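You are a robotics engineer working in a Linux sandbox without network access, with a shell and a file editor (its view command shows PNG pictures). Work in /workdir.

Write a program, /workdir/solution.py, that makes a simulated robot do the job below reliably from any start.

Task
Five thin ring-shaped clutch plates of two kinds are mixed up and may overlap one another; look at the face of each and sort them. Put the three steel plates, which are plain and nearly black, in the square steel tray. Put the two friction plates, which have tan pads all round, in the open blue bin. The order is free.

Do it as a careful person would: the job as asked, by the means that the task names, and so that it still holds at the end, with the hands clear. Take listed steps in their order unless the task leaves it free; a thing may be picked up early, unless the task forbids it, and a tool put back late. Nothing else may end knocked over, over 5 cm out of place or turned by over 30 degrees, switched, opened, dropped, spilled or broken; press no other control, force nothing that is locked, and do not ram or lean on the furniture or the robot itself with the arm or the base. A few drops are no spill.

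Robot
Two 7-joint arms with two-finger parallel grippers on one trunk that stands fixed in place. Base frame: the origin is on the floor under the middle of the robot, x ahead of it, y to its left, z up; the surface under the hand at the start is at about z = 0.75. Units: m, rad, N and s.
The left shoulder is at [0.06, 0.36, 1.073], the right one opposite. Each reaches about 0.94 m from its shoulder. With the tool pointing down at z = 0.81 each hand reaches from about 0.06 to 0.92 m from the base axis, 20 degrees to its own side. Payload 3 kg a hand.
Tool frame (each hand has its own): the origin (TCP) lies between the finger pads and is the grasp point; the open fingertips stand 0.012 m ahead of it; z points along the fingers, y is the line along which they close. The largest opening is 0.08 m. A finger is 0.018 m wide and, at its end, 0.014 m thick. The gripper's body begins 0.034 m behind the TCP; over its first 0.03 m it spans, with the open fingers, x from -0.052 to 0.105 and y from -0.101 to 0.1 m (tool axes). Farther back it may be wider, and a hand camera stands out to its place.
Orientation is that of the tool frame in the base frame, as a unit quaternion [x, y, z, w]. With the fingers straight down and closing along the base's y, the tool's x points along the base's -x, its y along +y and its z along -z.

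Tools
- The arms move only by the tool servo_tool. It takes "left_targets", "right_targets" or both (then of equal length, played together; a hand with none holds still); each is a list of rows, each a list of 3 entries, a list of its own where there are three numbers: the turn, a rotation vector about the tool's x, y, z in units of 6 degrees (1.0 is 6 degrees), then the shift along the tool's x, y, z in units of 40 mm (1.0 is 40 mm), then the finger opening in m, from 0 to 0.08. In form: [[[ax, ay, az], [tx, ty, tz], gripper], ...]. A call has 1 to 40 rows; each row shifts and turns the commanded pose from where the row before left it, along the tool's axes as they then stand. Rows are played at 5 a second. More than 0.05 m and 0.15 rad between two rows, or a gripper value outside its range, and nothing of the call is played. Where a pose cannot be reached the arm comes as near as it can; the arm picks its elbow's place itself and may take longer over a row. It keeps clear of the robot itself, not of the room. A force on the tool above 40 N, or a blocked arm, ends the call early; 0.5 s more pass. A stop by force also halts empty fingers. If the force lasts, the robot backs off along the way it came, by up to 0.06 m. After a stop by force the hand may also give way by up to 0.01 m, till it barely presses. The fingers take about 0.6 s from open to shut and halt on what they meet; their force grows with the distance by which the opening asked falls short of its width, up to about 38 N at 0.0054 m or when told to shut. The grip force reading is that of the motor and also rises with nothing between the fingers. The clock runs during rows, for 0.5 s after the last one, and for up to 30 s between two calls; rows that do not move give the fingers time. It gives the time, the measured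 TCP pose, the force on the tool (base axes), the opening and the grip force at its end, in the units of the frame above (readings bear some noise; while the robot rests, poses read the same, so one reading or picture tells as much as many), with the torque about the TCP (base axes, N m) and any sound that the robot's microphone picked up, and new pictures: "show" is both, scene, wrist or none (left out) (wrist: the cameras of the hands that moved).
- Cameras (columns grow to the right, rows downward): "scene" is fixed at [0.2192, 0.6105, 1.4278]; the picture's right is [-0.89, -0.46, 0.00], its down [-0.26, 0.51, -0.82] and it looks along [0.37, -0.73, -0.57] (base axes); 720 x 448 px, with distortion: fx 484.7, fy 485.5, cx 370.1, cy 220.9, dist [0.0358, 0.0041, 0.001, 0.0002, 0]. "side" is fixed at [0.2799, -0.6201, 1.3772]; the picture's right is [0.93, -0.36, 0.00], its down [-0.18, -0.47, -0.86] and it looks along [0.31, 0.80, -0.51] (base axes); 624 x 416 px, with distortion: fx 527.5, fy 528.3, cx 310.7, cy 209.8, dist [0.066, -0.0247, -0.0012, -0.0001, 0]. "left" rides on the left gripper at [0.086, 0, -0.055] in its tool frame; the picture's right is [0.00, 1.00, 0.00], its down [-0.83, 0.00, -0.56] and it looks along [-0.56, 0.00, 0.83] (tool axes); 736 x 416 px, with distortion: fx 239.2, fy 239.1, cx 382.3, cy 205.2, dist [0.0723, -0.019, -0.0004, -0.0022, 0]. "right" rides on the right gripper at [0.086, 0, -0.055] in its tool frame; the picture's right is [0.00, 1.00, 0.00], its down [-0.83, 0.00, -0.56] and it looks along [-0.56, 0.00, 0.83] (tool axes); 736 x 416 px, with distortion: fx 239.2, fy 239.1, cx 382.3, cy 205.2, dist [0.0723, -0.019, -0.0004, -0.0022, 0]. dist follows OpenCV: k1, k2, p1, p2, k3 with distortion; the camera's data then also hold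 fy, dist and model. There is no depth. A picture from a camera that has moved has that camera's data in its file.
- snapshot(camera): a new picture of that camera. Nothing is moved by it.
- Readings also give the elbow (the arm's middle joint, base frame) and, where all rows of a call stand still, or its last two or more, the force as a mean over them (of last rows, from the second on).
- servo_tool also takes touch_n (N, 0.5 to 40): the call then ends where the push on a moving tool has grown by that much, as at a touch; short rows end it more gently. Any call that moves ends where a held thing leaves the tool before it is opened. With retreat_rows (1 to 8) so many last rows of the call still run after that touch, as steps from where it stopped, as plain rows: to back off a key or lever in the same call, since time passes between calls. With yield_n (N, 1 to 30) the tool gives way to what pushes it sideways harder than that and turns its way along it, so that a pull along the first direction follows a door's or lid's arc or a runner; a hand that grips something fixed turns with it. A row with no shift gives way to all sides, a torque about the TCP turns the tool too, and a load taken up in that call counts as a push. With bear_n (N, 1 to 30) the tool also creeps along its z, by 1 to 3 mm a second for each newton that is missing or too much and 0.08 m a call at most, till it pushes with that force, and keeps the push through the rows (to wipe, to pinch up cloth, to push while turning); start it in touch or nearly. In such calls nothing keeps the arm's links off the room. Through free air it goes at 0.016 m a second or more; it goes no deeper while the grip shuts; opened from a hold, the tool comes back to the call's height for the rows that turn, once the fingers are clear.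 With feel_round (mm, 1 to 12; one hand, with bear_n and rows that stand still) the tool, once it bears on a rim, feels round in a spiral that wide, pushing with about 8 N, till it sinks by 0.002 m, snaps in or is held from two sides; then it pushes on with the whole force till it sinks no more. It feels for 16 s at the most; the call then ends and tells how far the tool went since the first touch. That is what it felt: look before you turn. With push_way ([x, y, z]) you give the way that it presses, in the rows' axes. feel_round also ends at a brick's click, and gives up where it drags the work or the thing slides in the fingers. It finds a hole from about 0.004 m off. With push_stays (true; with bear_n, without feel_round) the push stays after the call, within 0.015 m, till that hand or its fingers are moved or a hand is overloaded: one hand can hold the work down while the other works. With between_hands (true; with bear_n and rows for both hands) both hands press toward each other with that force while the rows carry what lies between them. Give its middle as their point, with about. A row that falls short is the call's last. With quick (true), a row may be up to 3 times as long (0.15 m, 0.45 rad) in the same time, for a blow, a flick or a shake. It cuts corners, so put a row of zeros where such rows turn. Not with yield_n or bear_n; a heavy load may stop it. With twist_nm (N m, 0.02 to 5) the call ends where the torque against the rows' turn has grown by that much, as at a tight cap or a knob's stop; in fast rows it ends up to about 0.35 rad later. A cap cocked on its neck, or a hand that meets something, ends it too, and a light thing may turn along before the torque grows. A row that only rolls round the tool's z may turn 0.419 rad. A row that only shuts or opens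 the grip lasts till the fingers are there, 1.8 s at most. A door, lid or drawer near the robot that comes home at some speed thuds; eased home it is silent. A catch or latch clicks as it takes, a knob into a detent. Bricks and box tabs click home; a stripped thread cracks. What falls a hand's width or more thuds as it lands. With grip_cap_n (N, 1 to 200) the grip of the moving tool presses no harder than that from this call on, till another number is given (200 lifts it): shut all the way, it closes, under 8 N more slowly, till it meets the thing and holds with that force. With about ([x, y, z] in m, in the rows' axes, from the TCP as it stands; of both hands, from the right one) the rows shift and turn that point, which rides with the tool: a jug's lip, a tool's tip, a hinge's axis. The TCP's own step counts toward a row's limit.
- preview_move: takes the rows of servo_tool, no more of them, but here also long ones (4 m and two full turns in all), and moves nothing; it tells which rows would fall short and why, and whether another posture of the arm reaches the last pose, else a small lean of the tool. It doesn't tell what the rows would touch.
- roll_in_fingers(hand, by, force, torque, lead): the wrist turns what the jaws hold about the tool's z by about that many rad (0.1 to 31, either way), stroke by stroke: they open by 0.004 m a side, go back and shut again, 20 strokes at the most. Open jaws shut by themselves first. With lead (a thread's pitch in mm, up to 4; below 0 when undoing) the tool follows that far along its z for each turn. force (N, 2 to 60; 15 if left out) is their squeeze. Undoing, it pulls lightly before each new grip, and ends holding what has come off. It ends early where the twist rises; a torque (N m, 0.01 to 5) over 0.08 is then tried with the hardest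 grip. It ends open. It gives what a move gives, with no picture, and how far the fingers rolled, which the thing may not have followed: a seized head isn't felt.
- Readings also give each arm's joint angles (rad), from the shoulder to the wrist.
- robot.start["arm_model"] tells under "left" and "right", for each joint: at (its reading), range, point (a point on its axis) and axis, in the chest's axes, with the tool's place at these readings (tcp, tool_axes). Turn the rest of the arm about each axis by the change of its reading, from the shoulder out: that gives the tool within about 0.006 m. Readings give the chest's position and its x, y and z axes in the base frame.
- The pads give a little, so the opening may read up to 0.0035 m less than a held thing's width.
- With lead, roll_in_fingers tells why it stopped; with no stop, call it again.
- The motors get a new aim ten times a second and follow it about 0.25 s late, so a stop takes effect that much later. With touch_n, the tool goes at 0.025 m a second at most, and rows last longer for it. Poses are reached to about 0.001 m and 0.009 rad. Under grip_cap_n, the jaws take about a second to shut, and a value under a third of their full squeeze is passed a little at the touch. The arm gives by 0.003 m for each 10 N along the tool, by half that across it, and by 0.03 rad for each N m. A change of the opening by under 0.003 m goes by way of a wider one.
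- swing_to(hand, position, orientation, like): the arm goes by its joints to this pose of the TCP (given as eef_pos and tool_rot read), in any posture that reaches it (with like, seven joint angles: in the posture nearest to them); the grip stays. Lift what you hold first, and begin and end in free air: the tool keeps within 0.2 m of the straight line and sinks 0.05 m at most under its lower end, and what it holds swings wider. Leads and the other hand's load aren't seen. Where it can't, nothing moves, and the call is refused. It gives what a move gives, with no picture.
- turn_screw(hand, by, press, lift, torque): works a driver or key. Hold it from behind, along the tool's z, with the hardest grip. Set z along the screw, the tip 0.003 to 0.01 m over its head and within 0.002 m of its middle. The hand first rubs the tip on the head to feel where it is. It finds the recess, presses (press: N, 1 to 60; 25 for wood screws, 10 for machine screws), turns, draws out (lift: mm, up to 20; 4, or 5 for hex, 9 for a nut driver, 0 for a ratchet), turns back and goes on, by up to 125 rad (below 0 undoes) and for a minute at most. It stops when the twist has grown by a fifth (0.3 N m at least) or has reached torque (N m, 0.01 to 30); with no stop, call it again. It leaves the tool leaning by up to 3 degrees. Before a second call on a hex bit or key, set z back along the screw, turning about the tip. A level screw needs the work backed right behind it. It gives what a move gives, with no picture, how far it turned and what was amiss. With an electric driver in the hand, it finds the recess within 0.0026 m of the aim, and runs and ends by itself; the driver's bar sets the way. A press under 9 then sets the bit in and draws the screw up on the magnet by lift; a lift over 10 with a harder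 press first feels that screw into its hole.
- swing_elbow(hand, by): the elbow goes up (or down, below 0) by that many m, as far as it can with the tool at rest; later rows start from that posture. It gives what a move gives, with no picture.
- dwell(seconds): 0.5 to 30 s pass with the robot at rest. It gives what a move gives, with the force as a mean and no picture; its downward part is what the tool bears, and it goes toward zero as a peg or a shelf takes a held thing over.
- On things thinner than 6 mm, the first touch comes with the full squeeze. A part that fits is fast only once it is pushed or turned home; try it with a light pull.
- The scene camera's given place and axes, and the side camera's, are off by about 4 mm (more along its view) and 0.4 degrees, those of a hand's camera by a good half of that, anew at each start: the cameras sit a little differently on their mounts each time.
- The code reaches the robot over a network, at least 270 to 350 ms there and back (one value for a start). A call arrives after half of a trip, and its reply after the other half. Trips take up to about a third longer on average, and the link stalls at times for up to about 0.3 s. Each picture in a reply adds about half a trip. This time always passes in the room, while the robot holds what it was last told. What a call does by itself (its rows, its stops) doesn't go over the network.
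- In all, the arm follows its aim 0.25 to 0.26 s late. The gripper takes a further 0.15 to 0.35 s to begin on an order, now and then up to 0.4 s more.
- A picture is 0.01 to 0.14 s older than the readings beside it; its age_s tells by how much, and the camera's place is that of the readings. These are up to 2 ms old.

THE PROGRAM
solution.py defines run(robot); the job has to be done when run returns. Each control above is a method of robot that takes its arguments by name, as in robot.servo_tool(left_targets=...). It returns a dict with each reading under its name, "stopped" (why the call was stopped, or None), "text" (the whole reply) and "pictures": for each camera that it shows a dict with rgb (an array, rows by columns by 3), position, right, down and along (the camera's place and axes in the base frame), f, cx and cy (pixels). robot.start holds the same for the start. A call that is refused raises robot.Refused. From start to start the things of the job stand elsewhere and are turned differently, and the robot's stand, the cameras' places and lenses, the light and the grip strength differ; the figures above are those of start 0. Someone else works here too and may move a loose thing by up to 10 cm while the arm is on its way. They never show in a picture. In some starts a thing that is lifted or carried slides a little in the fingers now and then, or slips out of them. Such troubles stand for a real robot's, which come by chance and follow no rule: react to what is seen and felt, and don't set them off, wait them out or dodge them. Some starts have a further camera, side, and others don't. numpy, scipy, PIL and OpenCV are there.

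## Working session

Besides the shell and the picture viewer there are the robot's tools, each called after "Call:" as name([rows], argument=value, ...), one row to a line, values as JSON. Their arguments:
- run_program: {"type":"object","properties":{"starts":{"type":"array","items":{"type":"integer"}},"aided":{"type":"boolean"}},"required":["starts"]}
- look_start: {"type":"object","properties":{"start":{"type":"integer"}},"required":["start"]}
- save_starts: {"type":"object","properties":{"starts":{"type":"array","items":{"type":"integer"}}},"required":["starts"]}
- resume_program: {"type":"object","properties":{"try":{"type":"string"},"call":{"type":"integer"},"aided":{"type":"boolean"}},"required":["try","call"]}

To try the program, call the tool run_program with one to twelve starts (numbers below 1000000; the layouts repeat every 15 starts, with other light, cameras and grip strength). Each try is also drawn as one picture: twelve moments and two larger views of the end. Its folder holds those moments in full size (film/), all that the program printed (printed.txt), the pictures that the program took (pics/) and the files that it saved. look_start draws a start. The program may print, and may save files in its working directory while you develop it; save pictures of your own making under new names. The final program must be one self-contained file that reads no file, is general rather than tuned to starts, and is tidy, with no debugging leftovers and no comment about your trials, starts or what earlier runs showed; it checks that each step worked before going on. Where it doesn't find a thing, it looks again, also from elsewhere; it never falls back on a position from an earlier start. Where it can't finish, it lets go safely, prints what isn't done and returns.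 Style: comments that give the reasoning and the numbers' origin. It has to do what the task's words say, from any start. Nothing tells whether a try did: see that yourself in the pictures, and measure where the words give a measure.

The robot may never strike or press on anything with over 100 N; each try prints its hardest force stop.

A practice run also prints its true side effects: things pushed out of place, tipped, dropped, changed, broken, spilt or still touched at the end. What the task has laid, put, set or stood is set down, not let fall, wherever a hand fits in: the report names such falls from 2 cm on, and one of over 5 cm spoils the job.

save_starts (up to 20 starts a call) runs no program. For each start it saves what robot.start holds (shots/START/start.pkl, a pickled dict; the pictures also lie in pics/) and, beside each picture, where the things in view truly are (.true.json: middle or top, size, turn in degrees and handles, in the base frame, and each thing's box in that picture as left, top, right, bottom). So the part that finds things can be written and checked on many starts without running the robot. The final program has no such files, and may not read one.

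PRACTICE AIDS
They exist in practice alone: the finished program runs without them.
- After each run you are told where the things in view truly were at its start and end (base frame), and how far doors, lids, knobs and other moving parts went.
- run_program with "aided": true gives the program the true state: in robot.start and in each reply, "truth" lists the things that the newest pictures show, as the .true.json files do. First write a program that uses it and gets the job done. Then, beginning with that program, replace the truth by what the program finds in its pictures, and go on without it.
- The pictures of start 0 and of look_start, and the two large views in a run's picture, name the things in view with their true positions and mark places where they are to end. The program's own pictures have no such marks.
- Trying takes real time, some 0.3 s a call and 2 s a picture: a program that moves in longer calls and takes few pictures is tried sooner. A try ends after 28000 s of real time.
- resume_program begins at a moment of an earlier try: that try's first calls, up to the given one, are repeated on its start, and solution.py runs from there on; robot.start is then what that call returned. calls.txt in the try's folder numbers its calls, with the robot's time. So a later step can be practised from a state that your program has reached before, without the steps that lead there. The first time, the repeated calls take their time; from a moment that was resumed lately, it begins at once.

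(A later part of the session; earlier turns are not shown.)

Call:
run_program(starts=[2,4,6,7,8,9,10,11,12,13,14], aided=true)

```text
start 2: the program ran to its end; ended at 237 s after 127 calls; force stops 0; side effects: worn friction plate was let fall 3 cm into its place; picture: runs/009_start2/film.png
truly, at the start (base frame, m): steel clutch plate middle [0.499, -0.11, 0.754], turned -90.0 degrees; steel soaking tray middle [0.72, 0.167, 0.77], turned -97.0 degrees; worn friction plate middle [0.499, -0.06, 0.754], turned -90.0 degrees; parts bin middle [0.665, -0.131, 0.812], turned 0.0 degrees; steel clutch plate middle [0.499, -0.01, 0.754], turned -90.0 degrees; worn friction plate middle [0.499, 0.04, 0.753], turned -90.0 degrees; steel clutch plate middle [0.499, 0.09, 0.751], turned -90.0 degrees; wire brush middle [0.515, -0.42, 0.77], turned 88.0 degrees; blue plastic scraper middle [0.624, -0.394, 0.761], turned 85.0 degrees
truly, at the end (base frame, m): steel clutch plate middle [0.72, 0.155, 0.755], turned -90.0 degrees; steel soaking tray middle [0.72, 0.167, 0.77], turned -97.0 degrees; worn friction plate middle [0.66, -0.15, 0.755], turned -73.0 degrees; parts bin middle [0.665, -0.131, 0.812], turned 0.0 degrees; steel clutch plate middle [0.722, 0.166, 0.757], turned -90.0 degrees; worn friction plate middle [0.663, -0.163, 0.758], turned -75.0 degrees; steel clutch plate middle [0.717, 0.177, 0.759], turned -90.0 degrees; wire brush middle [0.515, -0.42, 0.77], turned 88.0 degrees; blue plastic scraper middle [0.624, -0.394, 0.761], turned 85.0 degrees; low round stool middle [0.815, 0.403, 0.833], turned -90.0 degrees

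start 4: the program ran to its end; ended at 239 s after 127 calls; force stops 0; side effects: none; picture: runs/009_start4/film.png
truly, at the start (base frame, m): steel clutch plate middle [0.499, -0.06, 0.754], turned -90.0 degrees; steel soaking tray middle [0.716, 0.198, 0.77], turned 19.0 degrees; worn friction plate middle [0.499, -0.01, 0.754], turned -90.0 degrees; parts bin middle [0.665, -0.081, 0.812], turned 0.0 degrees; steel clutch plate middle [0.499, 0.04, 0.754], turned -90.0 degrees; worn friction plate middle [0.499, 0.09, 0.753], turned -90.0 degrees; steel clutch plate middle [0.499, 0.14, 0.751], turned -90.0 degrees; wire brush middle [0.515, -0.37, 0.77], turned 88.0 degrees; blue plastic scraper middle [0.624, -0.344, 0.761], turned 85.0 degrees
truly, at the end (base frame, m): steel clutch plate middle [0.713, 0.184, 0.755], turned -91.0 degrees; steel soaking tray middle [0.716, 0.197, 0.77], turned 19.0 degrees; worn friction plate middle [0.669, -0.123, 0.755], turned -87.0 degrees; parts bin middle [0.665, -0.081, 0.812], turned 0.0 degrees; steel clutch plate middle [0.714, 0.192, 0.757], turned -90.0 degrees; worn friction plate middle [0.66, -0.108, 0.758], turned -77.0 degrees; steel clutch plate middle [0.717, 0.204, 0.759], turned -90.0 degrees; wire brush middle [0.515, -0.37, 0.77], turned 88.0 degrees; blue plastic scraper middle [0.624, -0.344, 0.761], turned 85.0 degrees

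start 6: the program ran to its end; ended at 240 s after 134 calls; force stops 2, the hardest at 58 N; side effects: worn friction plate was let fall 3 cm into its place; picture: runs/009_start6/film.png
truly, at the start (base frame, m): steel clutch plate middle [0.599, -0.06, 0.754], turned -90.0 degrees; steel soaking tray middle [0.761, 0.223, 0.77], turned 96.0 degrees; worn friction plate middle [0.599, -0.01, 0.754], turned -90.0 degrees; parts bin middle [0.765, -0.081, 0.812], turned 0.0 degrees; steel clutch plate middle [0.599, 0.04, 0.754], turned -90.0 degrees; worn friction plate middle [0.599, 0.09, 0.753], turned -90.0 degrees; steel clutch plate middle [0.599, 0.14, 0.751], turned -90.0 degrees; wire brush middle [0.615, -0.37, 0.77], turned 88.0 degrees
truly, at the end (base frame, m): steel clutch plate middle [0.764, 0.211, 0.755], turned -92.0 degrees; steel soaking tray middle [0.761, 0.223, 0.77], turned 96.0 degrees; worn friction plate middle [0.764, -0.113, 0.755], turned -75.0 degrees; parts bin middle [0.765, -0.081, 0.812], turned 0.0 degrees; steel clutch plate middle [0.764, 0.223, 0.757], turned -92.0 degrees; worn friction plate middle [0.599, 0.09, 0.753], turned -90.0 degrees; steel clutch plate middle [0.599, 0.14, 0.751], turned -90.0 degrees; wire brush middle [0.615, -0.37, 0.77], turned 88.0 degrees; blue plastic scraper middle [0.724, -0.344, 0.761], turned 85.0 degrees

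start 7: the program ran to its end; ended at 295 s after 150 calls; force stops 0; side effects: worn friction plate was let fall 4 cm into its place; picture: runs/009_start7/film.png
truly, at the start (base frame, m): steel clutch plate middle [0.549, -0.16, 0.754], turned -90.0 degrees; steel soaking tray middle [0.768, 0.093, 0.77], turned -102.0 degrees; worn friction plate middle [0.549, -0.11, 0.754], turned -90.0 degrees; parts bin middle [0.715, -0.181, 0.812], turned 0.0 degrees; steel clutch plate middle [0.549, -0.06, 0.754], turned -90.0 degrees; worn friction plate middle [0.549, -0.01, 0.753], turned -90.0 degrees; steel clutch plate middle [0.549, 0.04, 0.751], turned -90.0 degrees; wire brush middle [0.565, -0.47, 0.77], turned 88.0 degrees; blue plastic scraper middle [0.674, -0.444, 0.761], turned 85.0 degrees
truly, at the end (base frame, m): steel clutch plate middle [0.768, 0.07, 0.755], turned -90.0 degrees; steel soaking tray middle [0.768, 0.094, 0.77], turned -102.0 degrees; worn friction plate middle [0.715, -0.219, 0.755], turned -65.0 degrees; parts bin middle [0.715, -0.181, 0.812], turned 0.0 degrees; steel clutch plate middle [0.773, 0.119, 0.757], turned -106.0 degrees; worn friction plate middle [0.549, -0.015, 0.753], turned -90.0 degrees; steel clutch plate middle [0.549, 0.04, 0.751], turned -90.0 degrees; wire brush middle [0.565, -0.47, 0.77], turned 88.0 degrees

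start 8: the program ran to its end; ended at 302 s after 167 calls; force stops 0; side effects: none; picture: runs/009_start8/film.png
truly, at the start (base frame, m): steel clutch plate middle [0.499, -0.06, 0.754], turned -90.0 degrees; steel soaking tray middle [0.554, 0.335, 0.77], turned 69.0 degrees; worn friction plate middle [0.499, -0.01, 0.754], turned -90.0 degrees; parts bin middle [0.665, -0.081, 0.812], turned 0.0 degrees; steel clutch plate middle [0.499, 0.04, 0.754], turned -90.0 degrees; worn friction plate middle [0.499, 0.09, 0.753], turned -90.0 degrees; steel clutch plate middle [0.499, 0.14, 0.751], turned -90.0 degrees; low round stool middle [0.816, 0.453, 0.833], turned -90.0 degrees
truly, at the end (base frame, m): steel clutch plate middle [0.556, 0.304, 0.755], turned -93.0 degrees; steel soaking tray middle [0.554, 0.336, 0.77], turned 69.0 degrees; worn friction plate middle [0.663, -0.112, 0.755], turned -70.0 degrees; parts bin middle [0.665, -0.081, 0.812], turned 0.0 degrees; steel clutch plate middle [0.556, 0.313, 0.757], turned -93.0 degrees; worn friction plate middle [0.663, -0.109, 0.758], turned -73.0 degrees; steel clutch plate middle [0.554, 0.36, 0.758], turned -95.0 degrees; wire brush middle [0.515, -0.37, 0.77], turned 88.0 degrees; blue plastic scraper middle [0.624, -0.344, 0.761], turned 85.0 degrees

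start 9: the program ran to its end; ended at 238 s after 127 calls; force stops 0; side effects: worn friction plate was let fall 3 cm into its place; worn friction plate was let fall 3 cm into its place; picture: runs/009_start9/film.png
truly, at the start (base frame, m): steel clutch plate middle [0.499, -0.11, 0.754], turned -90.0 degrees; steel soaking tray middle [0.693, 0.181, 0.77], turned 96.0 degrees; worn friction plate middle [0.499, -0.06, 0.754], turned -90.0 degrees; parts bin middle [0.665, -0.131, 0.812], turned 0.0 degrees; steel clutch plate middle [0.499, -0.01, 0.754], turned -90.0 degrees; worn friction plate middle [0.499, 0.04, 0.753], turned -90.0 degrees; steel clutch plate middle [0.499, 0.09, 0.751], turned -90.0 degrees; wire brush middle [0.515, -0.42, 0.77], turned 88.0 degrees; blue plastic scraper middle [0.624, -0.394, 0.761], turned 85.0 degrees
truly, at the end (base frame, m): steel clutch plate middle [0.691, 0.17, 0.755], turned -91.0 degrees; steel soaking tray middle [0.693, 0.181, 0.77], turned 96.0 degrees; worn friction plate middle [0.661, -0.164, 0.755], turned -77.0 degrees; parts bin middle [0.665, -0.131, 0.812], turned 0.0 degrees; steel clutch plate middle [0.697, 0.181, 0.757], turned -88.0 degrees; worn friction plate middle [0.66, -0.152, 0.758], turned -66.0 degrees; steel clutch plate middle [0.698, 0.187, 0.759], turned -85.0 degrees; wire brush middle [0.515, -0.42, 0.77], turned 88.0 degrees; blue plastic scraper middle [0.624, -0.394, 0.761], turned 85.0 degrees; low round stool middle [0.815, 0.403, 0.833], turned -90.0 degrees

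start 10: the program ran to its end; ended at 243 s after 127 calls; force stops 0; side effects: worn friction plate was let fall 2 cm into its place; worn friction plate was let fall 3 cm into its place; picture: runs/009_start10/film.png
truly, at the start (base frame, m): steel clutch plate middle [0.549, -0.16, 0.754], turned -90.0 degrees; steel soaking tray middle [0.622, 0.233, 0.77], turned 42.0 degrees; worn friction plate middle [0.549, -0.11, 0.754], turned -90.0 degrees; parts bin middle [0.715, -0.181, 0.812], turned 0.0 degrees; steel clutch plate middle [0.549, -0.06, 0.754], turned -90.0 degrees; worn friction plate middle [0.549, -0.01, 0.753], turned -90.0 degrees; steel clutch plate middle [0.549, 0.04, 0.751], turned -90.0 degrees; wire brush middle [0.565, -0.47, 0.77], turned 88.0 degrees; blue plastic scraper middle [0.674, -0.444, 0.761], turned 85.0 degrees
truly, at the end (base frame, m): steel clutch plate middle [0.622, 0.218, 0.755], turned -91.0 degrees; steel soaking tray middle [0.622, 0.233, 0.77], turned 42.0 degrees; worn friction plate middle [0.708, -0.199, 0.755], turned -77.0 degrees; parts bin middle [0.715, -0.181, 0.812], turned 0.0 degrees; steel clutch plate middle [0.619, 0.23, 0.757], turned -92.0 degrees; worn friction plate middle [0.714, -0.212, 0.758], turned -75.0 degrees; steel clutch plate middle [0.621, 0.241, 0.759], turned -91.0 degrees; wire brush middle [0.565, -0.47, 0.77], turned 88.0 degrees

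start 11: the program ran to its end; ended at 237 s after 127 calls; force stops 0; side effects: worn friction plate was let fall 3 cm into its place; worn friction plate was let fall 3 cm into its place; picture: runs/009_start11/film.png
truly, at the start (base frame, m): steel clutch plate middle [0.499, -0.16, 0.754], turned -90.0 degrees; steel soaking tray middle [0.715, 0.1, 0.77], turned -169.0 degrees; worn friction plate middle [0.499, -0.11, 0.754], turned -90.0 degrees; parts bin middle [0.665, -0.181, 0.812], turned 0.0 degrees; steel clutch plate middle [0.499, -0.06, 0.754], turned -90.0 degrees; worn friction plate middle [0.499, -0.01, 0.753], turned -90.0 degrees; steel clutch plate middle [0.499, 0.04, 0.751], turned -90.0 degrees; low round stool middle [0.816, 0.353, 0.833], turned -90.0 degrees; wire brush middle [0.515, -0.47, 0.77], turned 88.0 degrees; small nut middle [0.854, 0.193, 0.752], turned -80.0 degrees
truly, at the end (base frame, m): steel clutch plate middle [0.718, 0.088, 0.755], turned -92.0 degrees; steel soaking tray middle [0.715, 0.099, 0.77], turned -169.0 degrees; worn friction plate middle [0.664, -0.217, 0.755], turned -75.0 degrees; parts bin middle [0.665, -0.181, 0.812], turned 0.0 degrees; steel clutch plate middle [0.718, 0.098, 0.757], turned -87.0 degrees; worn friction plate middle [0.665, -0.21, 0.758], turned -67.0 degrees; steel clutch plate middle [0.718, 0.115, 0.759], turned -90.0 degrees; wire brush middle [0.515, -0.47, 0.77], turned 88.0 degrees; low round stool middle [0.816, 0.353, 0.833], turned -90.0 degrees; blue plastic scraper middle [0.624, -0.444, 0.761], turned 85.0 degrees

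start 12: the program ran to its end; ended at 281 s after 148 calls; force stops 0; side effects: worn friction plate was let fall 3 cm into its place; worn friction plate was let fall 3 cm into its place; steel clutch plate was let fall 3 cm into its place; picture: runs/009_start12/film.png
truly, at the start (base frame, m): steel clutch plate middle [0.549, -0.11, 0.754], turned -90.0 degrees; steel soaking tray middle [0.723, 0.154, 0.77], turned 174.0 degrees; worn friction plate middle [0.549, -0.06, 0.754], turned -90.0 degrees; parts bin middle [0.715, -0.131, 0.812], turned 0.0 degrees; steel clutch plate middle [0.549, -0.01, 0.754], turned -90.0 degrees; worn friction plate middle [0.549, 0.04, 0.753], turned -90.0 degrees; steel clutch plate middle [0.549, 0.09, 0.751], turned -90.0 degrees; low round stool middle [0.866, 0.403, 0.833], turned -90.0 degrees; wire brush middle [0.565, -0.42, 0.77], turned 88.0 degrees
truly, at the end (base frame, m): steel clutch plate middle [0.729, 0.128, 0.755], turned -91.0 degrees; steel soaking tray middle [0.723, 0.15, 0.77], turned 174.0 degrees; worn friction plate middle [0.712, -0.16, 0.755], turned -73.0 degrees; parts bin middle [0.715, -0.131, 0.812], turned 0.0 degrees; steel clutch plate middle [0.732, 0.133, 0.757], turned -91.0 degrees; worn friction plate middle [0.715, -0.173, 0.758], turned -73.0 degrees; steel clutch plate middle [0.702, 0.123, 0.759], turned -85.0 degrees; wire brush middle [0.565, -0.42, 0.77], turned 88.0 degrees; blue plastic scraper middle [0.674, -0.394, 0.761], turned 85.0 degrees

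start 13: the program ran to its end; ended at 282 s after 148 calls; force stops 0; side effects: worn friction plate was let fall 3 cm into its place; picture: runs/009_start13/film.png
truly, at the start (base frame, m): steel clutch plate middle [0.549, -0.11, 0.754], turned -90.0 degrees; steel soaking tray middle [0.744, 0.183, 0.77], turned -168.0 degrees; worn friction plate middle [0.549, -0.06, 0.754], turned -90.0 degrees; parts bin middle [0.715, -0.131, 0.812], turned 0.0 degrees; steel clutch plate middle [0.549, -0.01, 0.754], turned -90.0 degrees; worn friction plate middle [0.549, 0.04, 0.753], turned -90.0 degrees; steel clutch plate middle [0.549, 0.09, 0.751], turned -90.0 degrees; wire brush middle [0.565, -0.42, 0.77], turned 88.0 degrees; blue plastic scraper middle [0.674, -0.394, 0.761], turned 85.0 degrees
truly, at the end (base frame, m): steel clutch plate middle [0.744, 0.175, 0.755], turned -90.0 degrees; steel soaking tray middle [0.744, 0.182, 0.77], turned -168.0 degrees; worn friction plate middle [0.708, -0.15, 0.755], turned -74.0 degrees; parts bin middle [0.715, -0.131, 0.812], turned 0.0 degrees; steel clutch plate middle [0.748, 0.185, 0.757], turned -89.0 degrees; worn friction plate middle [0.713, -0.161, 0.758], turned -71.0 degrees; steel clutch plate middle [0.745, 0.199, 0.759], turned -83.0 degrees; wire brush middle [0.565, -0.42, 0.77], turned 88.0 degrees; blue plastic scraper middle [0.674, -0.394, 0.761], turned 85.0 degrees

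start 14: the program ran to its end; ended at 241 s after 134 calls; force stops 2, the hardest at 61 N; side effects: worn friction plate was let fall 3 cm into its place; picture: runs/009_start14/film.png
truly, at the start (base frame, m): steel clutch plate middle [0.599, -0.06, 0.754], turned -90.0 degrees; steel soaking tray middle [0.763, 0.241, 0.77], turned 0.0 degrees; worn friction plate middle [0.599, -0.01, 0.754], turned -90.0 degrees; parts bin middle [0.765, -0.081, 0.812], turned 0.0 degrees; steel clutch plate middle [0.599, 0.04, 0.754], turned -90.0 degrees; worn friction plate middle [0.599, 0.09, 0.753], turned -90.0 degrees; steel clutch plate middle [0.599, 0.14, 0.751], turned -90.0 degrees; wire brush middle [0.615, -0.37, 0.77], turned 88.0 degrees; blue plastic scraper middle [0.724, -0.344, 0.761], turned 85.0 degrees
truly, at the end (base frame, m): steel clutch plate middle [0.763, 0.229, 0.755], turned -91.0 degrees; steel soaking tray middle [0.764, 0.24, 0.77], turned 0.0 degrees; worn friction plate middle [0.763, -0.113, 0.755], turned -72.0 degrees; parts bin middle [0.765, -0.081, 0.812], turned 0.0 degrees; steel clutch plate middle [0.762, 0.24, 0.757], turned -92.0 degrees; worn friction plate middle [0.599, 0.09, 0.753], turned -90.0 degrees; steel clutch plate middle [0.599, 0.14, 0.751], turned -90.0 degrees; wire brush middle [0.615, -0.37, 0.77], turned 88.0 degrees; blue plastic scraper middle [0.724, -0.344, 0.761], turned 85.0 degrees
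```

```bash
cd /workdir && ls && ls runs && cat dev/base2.py && cat dev/e7.py
```

```text
dev
lst.py
m_a.png
m_b.png
m_c.png
pics
runs
shots
solution.py
start0
002_start0
003_start0
004_start0
005_start0
006_start0
007_start0
007_start1
007_start2
007_start3
007_start4
007_start5
008_start1
008_start2
008_start4
009_start10
009_start11
009_start12
009_start13
009_start14
009_start2
009_start4
009_start6
009_start7
009_start8
009_start9
import numpy as np, cv2, pickle
from scipy.spatial.transform import Rotation as Rot
DOWN = np.array([[-1.,0,0],[0,1,0],[0,0,-1]])
def Rz(a): return Rot.from_rotvec([0,0,np.radians(a)]).as_matrix()
def Ry(a): return Rot.from_rotvec([0,np.radians(a),0]).as_matrix()
def Rx(a): return Rot.from_rotvec([np.radians(a),0,0]).as_matrix()
LOG=[]
def log(*a): LOG.append(' '.join(map(str,a))); open('log.txt','w').write('\n'.join(LOG)+'\n')
class B:
    def __init__(s, robot):
        s.r=robot; s.last=robot.start; s.grip={h:min(0.08,max(0,robot.start[h+'_grip_width'])) for h in ('left','right')}; s.n=0
        s.cmd={h:s.pose(h) for h in s.grip}
    def pose(s,h):
        return np.array(s.last[h+'_eef_pos']), Rot.from_quat(s.last[h+'_tool_rot']).as_matrix()
    def go(s,h,p1=None,R1=None,g=None,step=0.04,turn=0.12,still=0,**k):
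        p,R=s.cmd[h]
        p1=p if p1 is None else np.array(p1,float); R1=R if R1 is None else R1
        if g is not None: s.grip[h]=g
        rv=Rot.from_matrix(R.T@R1).as_rotvec()
        n=int(max(1,np.ceil(np.linalg.norm(p1-p)/step),np.ceil(np.linalg.norm(rv)/turn)))
        w=np.ones(n)
        if n>2 and 'touch_n' not in k: w=np.r_[1/3,2/3,np.ones(n-2),2/3,1/3]
        w=w/w.sum(); rows=[]
        for f in w:
            rows.append([list(map(float,rv*f/np.radians(6))),list(map(float,R.T@(p1-p)*f/0.04)),float(s.grip[h])])
            R=R@Rot.from_rotvec(rv*f).as_matrix()
        rows+=[[[0,0,0],[0,0,0],float(s.grip[h])]]*still
        while rows:
            s.last=s.r.servo_tool(**{h+'_targets':rows[:40]},show='none',**k); rows=rows[40:]
            if s.last['stopped']: break
        q,Q=s.pose(h)
        s.cmd[h]=(q,R1 if 'line' in s.last['stopped'] and np.linalg.norm(rv)<0.01 else Q) if s.last['stopped'] else (p1,R1)
        log(f"go {h} t={s.last['clock']} to {np.round(p1,4)} at {q} err {np.round((q-p1)*1000,1)} rot {np.degrees(Rot.from_matrix(R1.T@Q).as_rotvec()).round(2)} F {s.last[h+'_contact_force']} T {s.last[h+'_wrist_torque']} w {s.last[h+'_grip_width']} f {s.last[h+'_finger_force']} stop {s.last['stopped']}")
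        return s.last
def run(robot):
    b=B(robot)
    known={}
    def look(cam,tag):
        r=robot.snapshot(camera=cam); T=r['truth']
        pickle.dump({'pic':r['pictures'][cam],'cam':cam,'last':{k:v for k,v in b.last.items() if k!='pictures'},'truth':T},open(f'v{b.n:02d}_{tag}_{cam}.pkl','wb')); b.n+=1
        log('LOOK',tag,b.last['clock'],[(t['name'].split()[-2][:5],t['centre'],t['yaw'],t['tilt']) for t in sorted(T,key=lambda t:t['centre'][1]) if t['name'] in ('steel clutch plate','worn friction plate','parts bin','steel soaking tray')])
        for t in T:
            if t['name'] in ('parts bin','steel soaking tray'):
                if t['name'] in known and np.linalg.norm(np.subtract(t['centre'],known[t['name']]['centre']))>0.01: print('MOVED',tag,b.last['clock'],known[t['name']],t)
                known[t['name']]=t
        return T
    def allr(T): return [t for t in T if t['name'] in ('steel clutch plate','worn friction plate')]
    def rings(T): return sorted([t for t in allr(T) if t['centre'][2]<0.77 and t['centre'][2]>0.7
         and all(np.linalg.norm(np.subtract(t['centre'],k['centre'])[:2])>0.075 for k in known.values())],key=lambda t:t['centre'][1])
    park={'left':[0.5,0.42,1.12],'right':[0.5,-0.42,1.12]}
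    b.go('left',[0.55,0.2,1.12],DOWN@Ry(8)); b.go('right',[0.55,-0.2,1.12],DOWN@Ry(8))
    T=look('left','survey'); T=look('right','survey'); rs=rings(T)
    cur=None
    for k in range(7):
        if not rs: break
        t=rs[0]; steel='steel' in t['name']; h='left' if steel else 'right'; o='right' if steel else 'left'
        if cur!=h: b.go(o,park[o],DOWN); cur=h
        c=np.array(t['centre'])
        b.go(h,[c[0]+0.03,c[1]+0.02,0.96],DOWN@Ry(20),0.08)
        rs=rings(look(h,'mid'))
        if not rs: break
        t=rs[0]
        if ('steel' in t['name'])!=steel: continue
        c=np.array(t['centre']); dy=0 if steel else -0.048
        b.go(h,[c[0],c[1]+dy,0.83],DOWN,0.036 if steel else 0.026)
        t=min(rings(look(h,'hover')),key=lambda t:np.linalg.norm(np.subtract(t['centre'],c)))
        if np.linalg.norm(np.subtract(t['centre'],c))>0.004: 
            print('MOVED',c,t); b.go(h,[c[0],c[1]+dy,0.96]); continue
        b.go(h,[c[0],c[1]+dy,0.775],step=0.02)
        look(h,'low')
        b.go(h,[c[0],c[1]+dy,0.755],step=0.001,touch_n=3)
        b.go(h,g=0.08 if steel else 0.0)
        p,_=b.cmd[h]
        b.go(h,p+[0,0,0.02],step=0.007)
        look(h,'held')
        Bn=np.array(known['parts bin']['centre'])
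        if steel:
            Tr=np.array(known['steel soaking tray']['centre'])
            b.go(h,[p[0]+0.012,p[1],0.811],step=0.02)
            b.go(h,[p[0]+0.012,Tr[1],0.811],step=0.025)
            look(h,'via')
            Tr=np.array(known['steel soaking tray']['centre'])
            b.go(h,[Tr[0],Tr[1],0.811],step=0.025)
            look(h,'overtray')
            Tr=np.array(known['steel soaking tray']['centre'])
            b.go(h,[Tr[0],Tr[1]+0.012*(k/2-1),0.782],step=0.015)
            b.go(h,[Tr[0],Tr[1]+0.012*(k/2-1),0.755],step=0.0015,touch_n=3)
            p,_=b.cmd[h]
            b.go(h,g=0.04)
            b.go(h,[p[0],p[1],0.96],step=0.025)
            b.go(h,[p[0],p[1],0.96],DOWN@Ry(15),0.08)
            look(h,'aftertray')
        else:
            b.go(h,p+[0.015,0,0.15],step=0.025)
            look(h,'via')
            Bn=np.array(known['parts bin']['centre'])
            b.go(h,[Bn[0]-0.005,Bn[1]-0.06,0.92],step=0.025)
            look(h,'overbin')
            Bn=np.array(known['parts bin']['centre']); yaw=known['parts bin']['yaw']
            R=Rz(yaw+14)@DOWN@Rx(43)@Ry(-0.5)
            cc=np.array([0,0.0485,0.009])
            def at(z): return np.array([Bn[0],Bn[1],z])+Rz(yaw)@[-0.0045,-0.025,0]-R@cc
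            b.go(h,at(0.90),R,step=0.025)
            T=look(h,'tilted'); p,Q=b.pose(h)
            cc=Q.T@(min(allr(T),key=lambda t:np.linalg.norm(t['centre']-p))['centre']-p)
            if np.linalg.norm(cc)>0.08: cc=np.array([0,0.0485,0.009])
            b.go(h,at(0.84),R,step=0.015)
            look(h,'inbin')
            b.go(h,at(0.805),R,step=0.012)
            b.go(h,at(0.775),R,step=0.002,touch_n=2.5)
            p,Q=b.pose(h); log('centre',p+Q@cc)
            b.go(h,g=0.02)
            b.go(h,p+[0,0,0.16],R,step=0.02)
            b.go(h,[Bn[0],Bn[1],0.98],DOWN@Ry(15),0.08)
            look(h,'afterbin')
        rs=rs[1:] if len(rs)>1 else rs
    b.go('left',[0.55,0.3,1.12],DOWN@Ry(8)); b.go('right',[0.55,-0.2,1.12],DOWN@Ry(8));b.go('left',[0.55,0.2,1.12],DOWN@Ry(8))
    look('left','end'); look('right','end')
```

```bash
cd /workdir && cat dev/geo.py dev/held.py dev/short.py dev/fit.py dev/mont.py; ls runs/009_start6 | head -80
```

```text
import numpy as np, cv2, pickle
from scipy.spatial.transform import Rotation as Rot
def proj(p,P):
    P=np.asarray(P,float); d=P-p['position']
    z=d@p['along']; x=d@p['right']/z; y=d@p['down']/z
    k1,k2,p1,p2,k3=p['dist']; r2=x*x+y*y; g=1+r2*(k1+r2*(k2+r2*k3))
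    xd=x*g+2*p1*x*y+p2*(r2+2*x*x); yd=y*g+p1*(r2+2*y*y)+2*p2*x*y
    return np.stack([p['f']*xd+p['cx'],p['fy']*yd+p['cy']],-1)
def plane(p,o,u,v,w,h,res):
    a,b=np.meshgrid(np.arange(w)*res,np.arange(h)*res)
    P=np.array(o)+a[...,None]*np.array(u)+b[...,None]*np.array(v)
    m=proj(p,P).astype(np.float32)
    return cv2.remap(p['rgb'][:,:,::-1],m[...,0],m[...,1],cv2.INTER_CUBIC)
def grid(im,o0,o1,s0,s1,res,step=0.01):
    im=im.copy();h,w=im.shape[:2];ov=im.copy()
    for k in range(-200,200):
        x=int(round((k*step-o0)*s0/res)); y=int(round((k*step-o1)*s1/res))
        if 0<=x<w:
            cv2.line(ov,(x,0),(x,h),(0,255,255),1)
            if k%2==0: cv2.putText(im,f'{k*step*1000:.0f}',(x+2,12),0,0.4,(0,0,255),1);cv2.putText(ov,f'{k*step*1000:.0f}',(x+2,12),0,0.4,(0,0,255),1)
        if 0<=y<h:
            cv2.line(ov,(0,y),(w,y),(0,255,255),1)
            if k%2==0: cv2.putText(im,f'{k*step*1000:.0f}',(2,y-2),0,0.4,(0,0,255),1);cv2.putText(ov,f'{k*step*1000:.0f}',(2,y-2),0,0.4,(0,0,255),1)
    return cv2.addWeighted(im,0.75,ov,0.25,0)
import sys,glob,pickle,numpy as np,re
from scipy.spatial.transform import Rotation as Rot
for run in sys.argv[1:]:
    print('==',run)
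    line=''
    for f in sorted(glob.glob(run+'/v*.pkl')):
        d=pickle.load(open(f,'rb')); tag=f.split('/')[-1].split('_')[1]; h=d['cam']
        if tag not in('held','via','overtray','overbin','tilted','inbin'): continue
        L=d['last']; p=np.array(L[h+'_eef_pos']); R=Rot.from_quat(L[h+'_tool_rot']).as_matrix()
        rs=[t for t in d['truth'] if t['name'] in('steel clutch plate','worn friction plate')]
        t=min(rs,key=lambda t:np.linalg.norm(t['centre']-p-R@[0,0.048,0.01]))
        c=R.T@(t['centre']-p)*1000
        if tag=='held': print(line); line=f"{h[0]} {t['name'][:5]} t{L['clock']} f{L[h+'_finger_force']}"
        line+=f" |{tag[:5]} {c[0]:.0f},{c[1]:.0f},{c[2]:.0f} t{t['tilt']} w{L[h+'_grip_width']*1000:.1f}"
    print(line)
    for l in open(run+'/log.txt'):
        if 'left the tool' in l or '40 N' in l: print('   !',re.sub(r'err.* w ',' w ',l.strip())[:170])
import sys,re
for l in open(sys.argv[1]):
    if l.startswith('LOOK'): print(re.sub(r"[\[\]\(\)',]","",l.strip())[:int(sys.argv[2]) if len(sys.argv)>2 else 150])
    elif l.startswith('go'):
        m=re.match(r'go (\w+) t=(\S+) to \[(.*?)\] at \[(.*?)\].* F (\[.*?\]) T (\[.*?\]) w (\S+) f (\S+) stop (.*)',l)
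        print(' ',m[1][0],m[2],m[4],'w',m[7],'f',m[8],m[9][:110] if m[9]!='None' else '')
    elif l.startswith('centre'): print(l.strip())
import numpy as np
from scipy.spatial.transform import Rotation as Rot
from scipy.optimize import minimize
def boxpts(lo,hi,s=0.004):
    ax=[np.linspace(a,b,max(2,int(np.ceil((b-a)/s))+1)) for a,b in zip(lo,hi)]
    G=np.stack(np.meshgrid(*ax,indexing='ij'),-1)
    m=np.zeros(G.shape[:3],bool); m[[0,-1]]=1; m[:,[0,-1]]=1; m[:,:,[0,-1]]=1
    return G[m]
def Ry(a): return Rot.from_rotvec([0,np.radians(a),0]).as_matrix()
def Rx(a): return Rot.from_rotvec([np.radians(a),0,0]).as_matrix()
def Rz(a): return Rot.from_rotvec([0,0,np.radians(a)]).as_matrix()
def hand(op=0.022):
    P=[boxpts([-0.021,-0.101,-0.1],[0.021,0.101,-0.034],0.006),
       boxpts([-0.052,-0.016,-0.08],[-0.028,0.016,-0.042])]
    cam=boxpts([-0.014,-0.014,-0.026],[0.014,0.014,0.0],0.003)@Ry(-34).T+[0.086,0,-0.055]
    br=boxpts([-0.03,-0.004,-0.004],[0.03,0.004,0.004],0.003)@Ry(-21).T+[0.056,0,-0.083]
    P+=[cam,br]
    for s in (1,-1):
        P.append(boxpts([-0.009,op/2,-0.005],[0.009,op/2+0.014,0.012])*[1,s,1])
        P.append(boxpts([-0.01,op/2+0.005,-0.034],[0.01,op/2+0.026,-0.012])*[1,s,1])
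    a=np.linspace(0,2*np.pi,40,endpoint=False)
    for z in np.arange(-0.108,-0.26,-0.008):
        P.append(np.c_[0.044*np.cos(a),0.044*np.sin(a),np.full(40,z)])
    return np.vstack(P)
def ring(side=1,flat=False):
    a=np.linspace(0,2*np.pi,48,endpoint=False)
    if flat:
        c=np.array([0,0,0.048+0.003]); return c,c+np.c_[0.056*np.cos(a),0*a,0.056*np.sin(a)]
    c=np.array([0,side*0.048,0.0105]); return c,c+np.c_[0.057*np.cos(a),0.057*np.sin(a),0*a]
# bin frame: origin on table under middle, open front to -y
BOX=[([-0.073,-0.117,0],[-0.068,0.117,0.125]),([0.068,-0.117,0],[0.073,0.117,0.125]),
     ([-0.073,0.11,0],[0.073,0.117,0.125]),([-0.073,0.10,0.11],[0.073,0.117,0.125]),
     ([-0.073,-0.118,0],[0.073,-0.11,0.071]),([-0.073,-0.117,0],[-0.062,-0.112,0.125]),([0.062,-0.117,0],[0.073,-0.112,0.125])]
C=np.array([(np.array(a)+b)/2 for a,b in BOX]);H=np.array([(np.array(b)-a)/2 for a,b in BOX])
def clear(P):
    q=np.abs(P[:,None]-C)-H
    return (np.linalg.norm(np.maximum(q,0),axis=2)+np.minimum(q.max(2),0)).min(1)
DOWN=np.diag([-1.,1,-1])
if __name__=='__main__':
    import sys
    HP=hand(); c,RP=ring(1,sys.argv[1]=='flat'); A=np.vstack([HP,RP]); want=float(sys.argv[2])
    rng=np.random.default_rng(0); res=[]
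    def pose(x):
        R=Rz(x[2])@DOWN@Rx(x[3])@Ry(x[4]); return np.array([x[0]/1000,x[1]/1000,x[5]/1000])-R@c,R
    def f(x):
        t,R=pose(x); P=A@R.T+t; Q=P[P[:,2]<0.14]
        cl=clear(Q).min(); fl=min(P[len(HP):,2].min()-0.004,P[:len(HP),2].min()-0.004-want)
        out=max(0,abs(x[0])-20)+max(0,abs(x[1])-60)
        return x[5]+8000*max(0,want-cl)+8000*max(0,-fl)+5*out
    for k in range(40):
        x=np.array([0,rng.uniform(-50,50),rng.choice([0,180])+rng.uniform(-40,40),rng.uniform(-50,50),rng.uniform(-30,30),70])
        for rep in range(2):
            r=minimize(f,x,method='Nelder-Mead',options=dict(maxfev=500,initial_simplex=np.vstack([x,x+np.diag([4,10,8,8,6,-12])])));x=r.x
        t,R=pose(x); res.append((r.fun,x,(RP@R.T+t)[:,2].min()))
    for fv,x,lo in sorted(res,key=lambda a:a[0])[:14]: print(round(fv-4,1),x.round(1),'lowest',round(lo*1000-4,1))
import sys,cv2,numpy as np
out=sys.argv[1]; cols=int(sys.argv[2]); fs=sys.argv[3:]
ims=[]
for f in fs:
    im=cv2.imread(f); c=np.zeros((448,736,3),np.uint8)
    s=min(448/im.shape[0],736/im.shape[1],1)
    if s<1: im=cv2.resize(im,None,fx=s,fy=s,interpolation=cv2.INTER_AREA)
    c[:im.shape[0],:im.shape[1]]=im[:448,:736]
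    cv2.putText(c,f[-34:],(5,440),0,0.5,(0,255,255),1); ims.append(c)
while len(ims)%cols: ims.append(ims[0]*0)
cv2.imwrite(out,np.vstack([np.hstack(ims[i:i+cols]) for i in range(0,len(ims),cols)]))
calls.txt
film
film.png
log.txt
pics
printed.txt
solution.py
v00_survey_left.pkl
v01_survey_right.pkl
v02_mid_left.pkl
v03_hover_left.pkl
v04_low_left.pkl
v05_held_left.pkl
v06_via_left.pkl
v07_overtray_left.pkl
v08_aftertray_left.pkl
v09_mid_right.pkl
v10_hover_right.pkl
v11_low_right.pkl
v12_held_right.pkl
v13_via_right.pkl
v14_overbin_right.pkl
v15_tilted_right.pkl
v16_inbin_right.pkl
v17_afterbin_right.pkl
v18_mid_left.pkl
v19_hover_left.pkl
v20_low_left.pkl
v21_held_left.pkl
v22_via_left.pkl
v23_overtray_left.pkl
v24_aftertray_left.pkl
v25_mid_right.pkl
v26_hover_right.pkl
v27_low_right.pkl
v28_held_right.pkl
v29_via_right.pkl
v30_overbin_right.pkl
v31_tilted_right.pkl
v32_inbin_right.pkl
v33_afterbin_right.pkl
v34_mid_left.pkl
v35_mid_right.pkl
v36_hover_right.pkl
v37_low_right.pkl
v38_held_right.pkl
v39_via_right.pkl
v40_overbin_right.pkl
v41_tilted_right.pkl
v42_inbin_right.pkl
v43_afterbin_right.pkl
v44_mid_left.pkl
v45_end_left.pkl
v46_end_right.pkl
```

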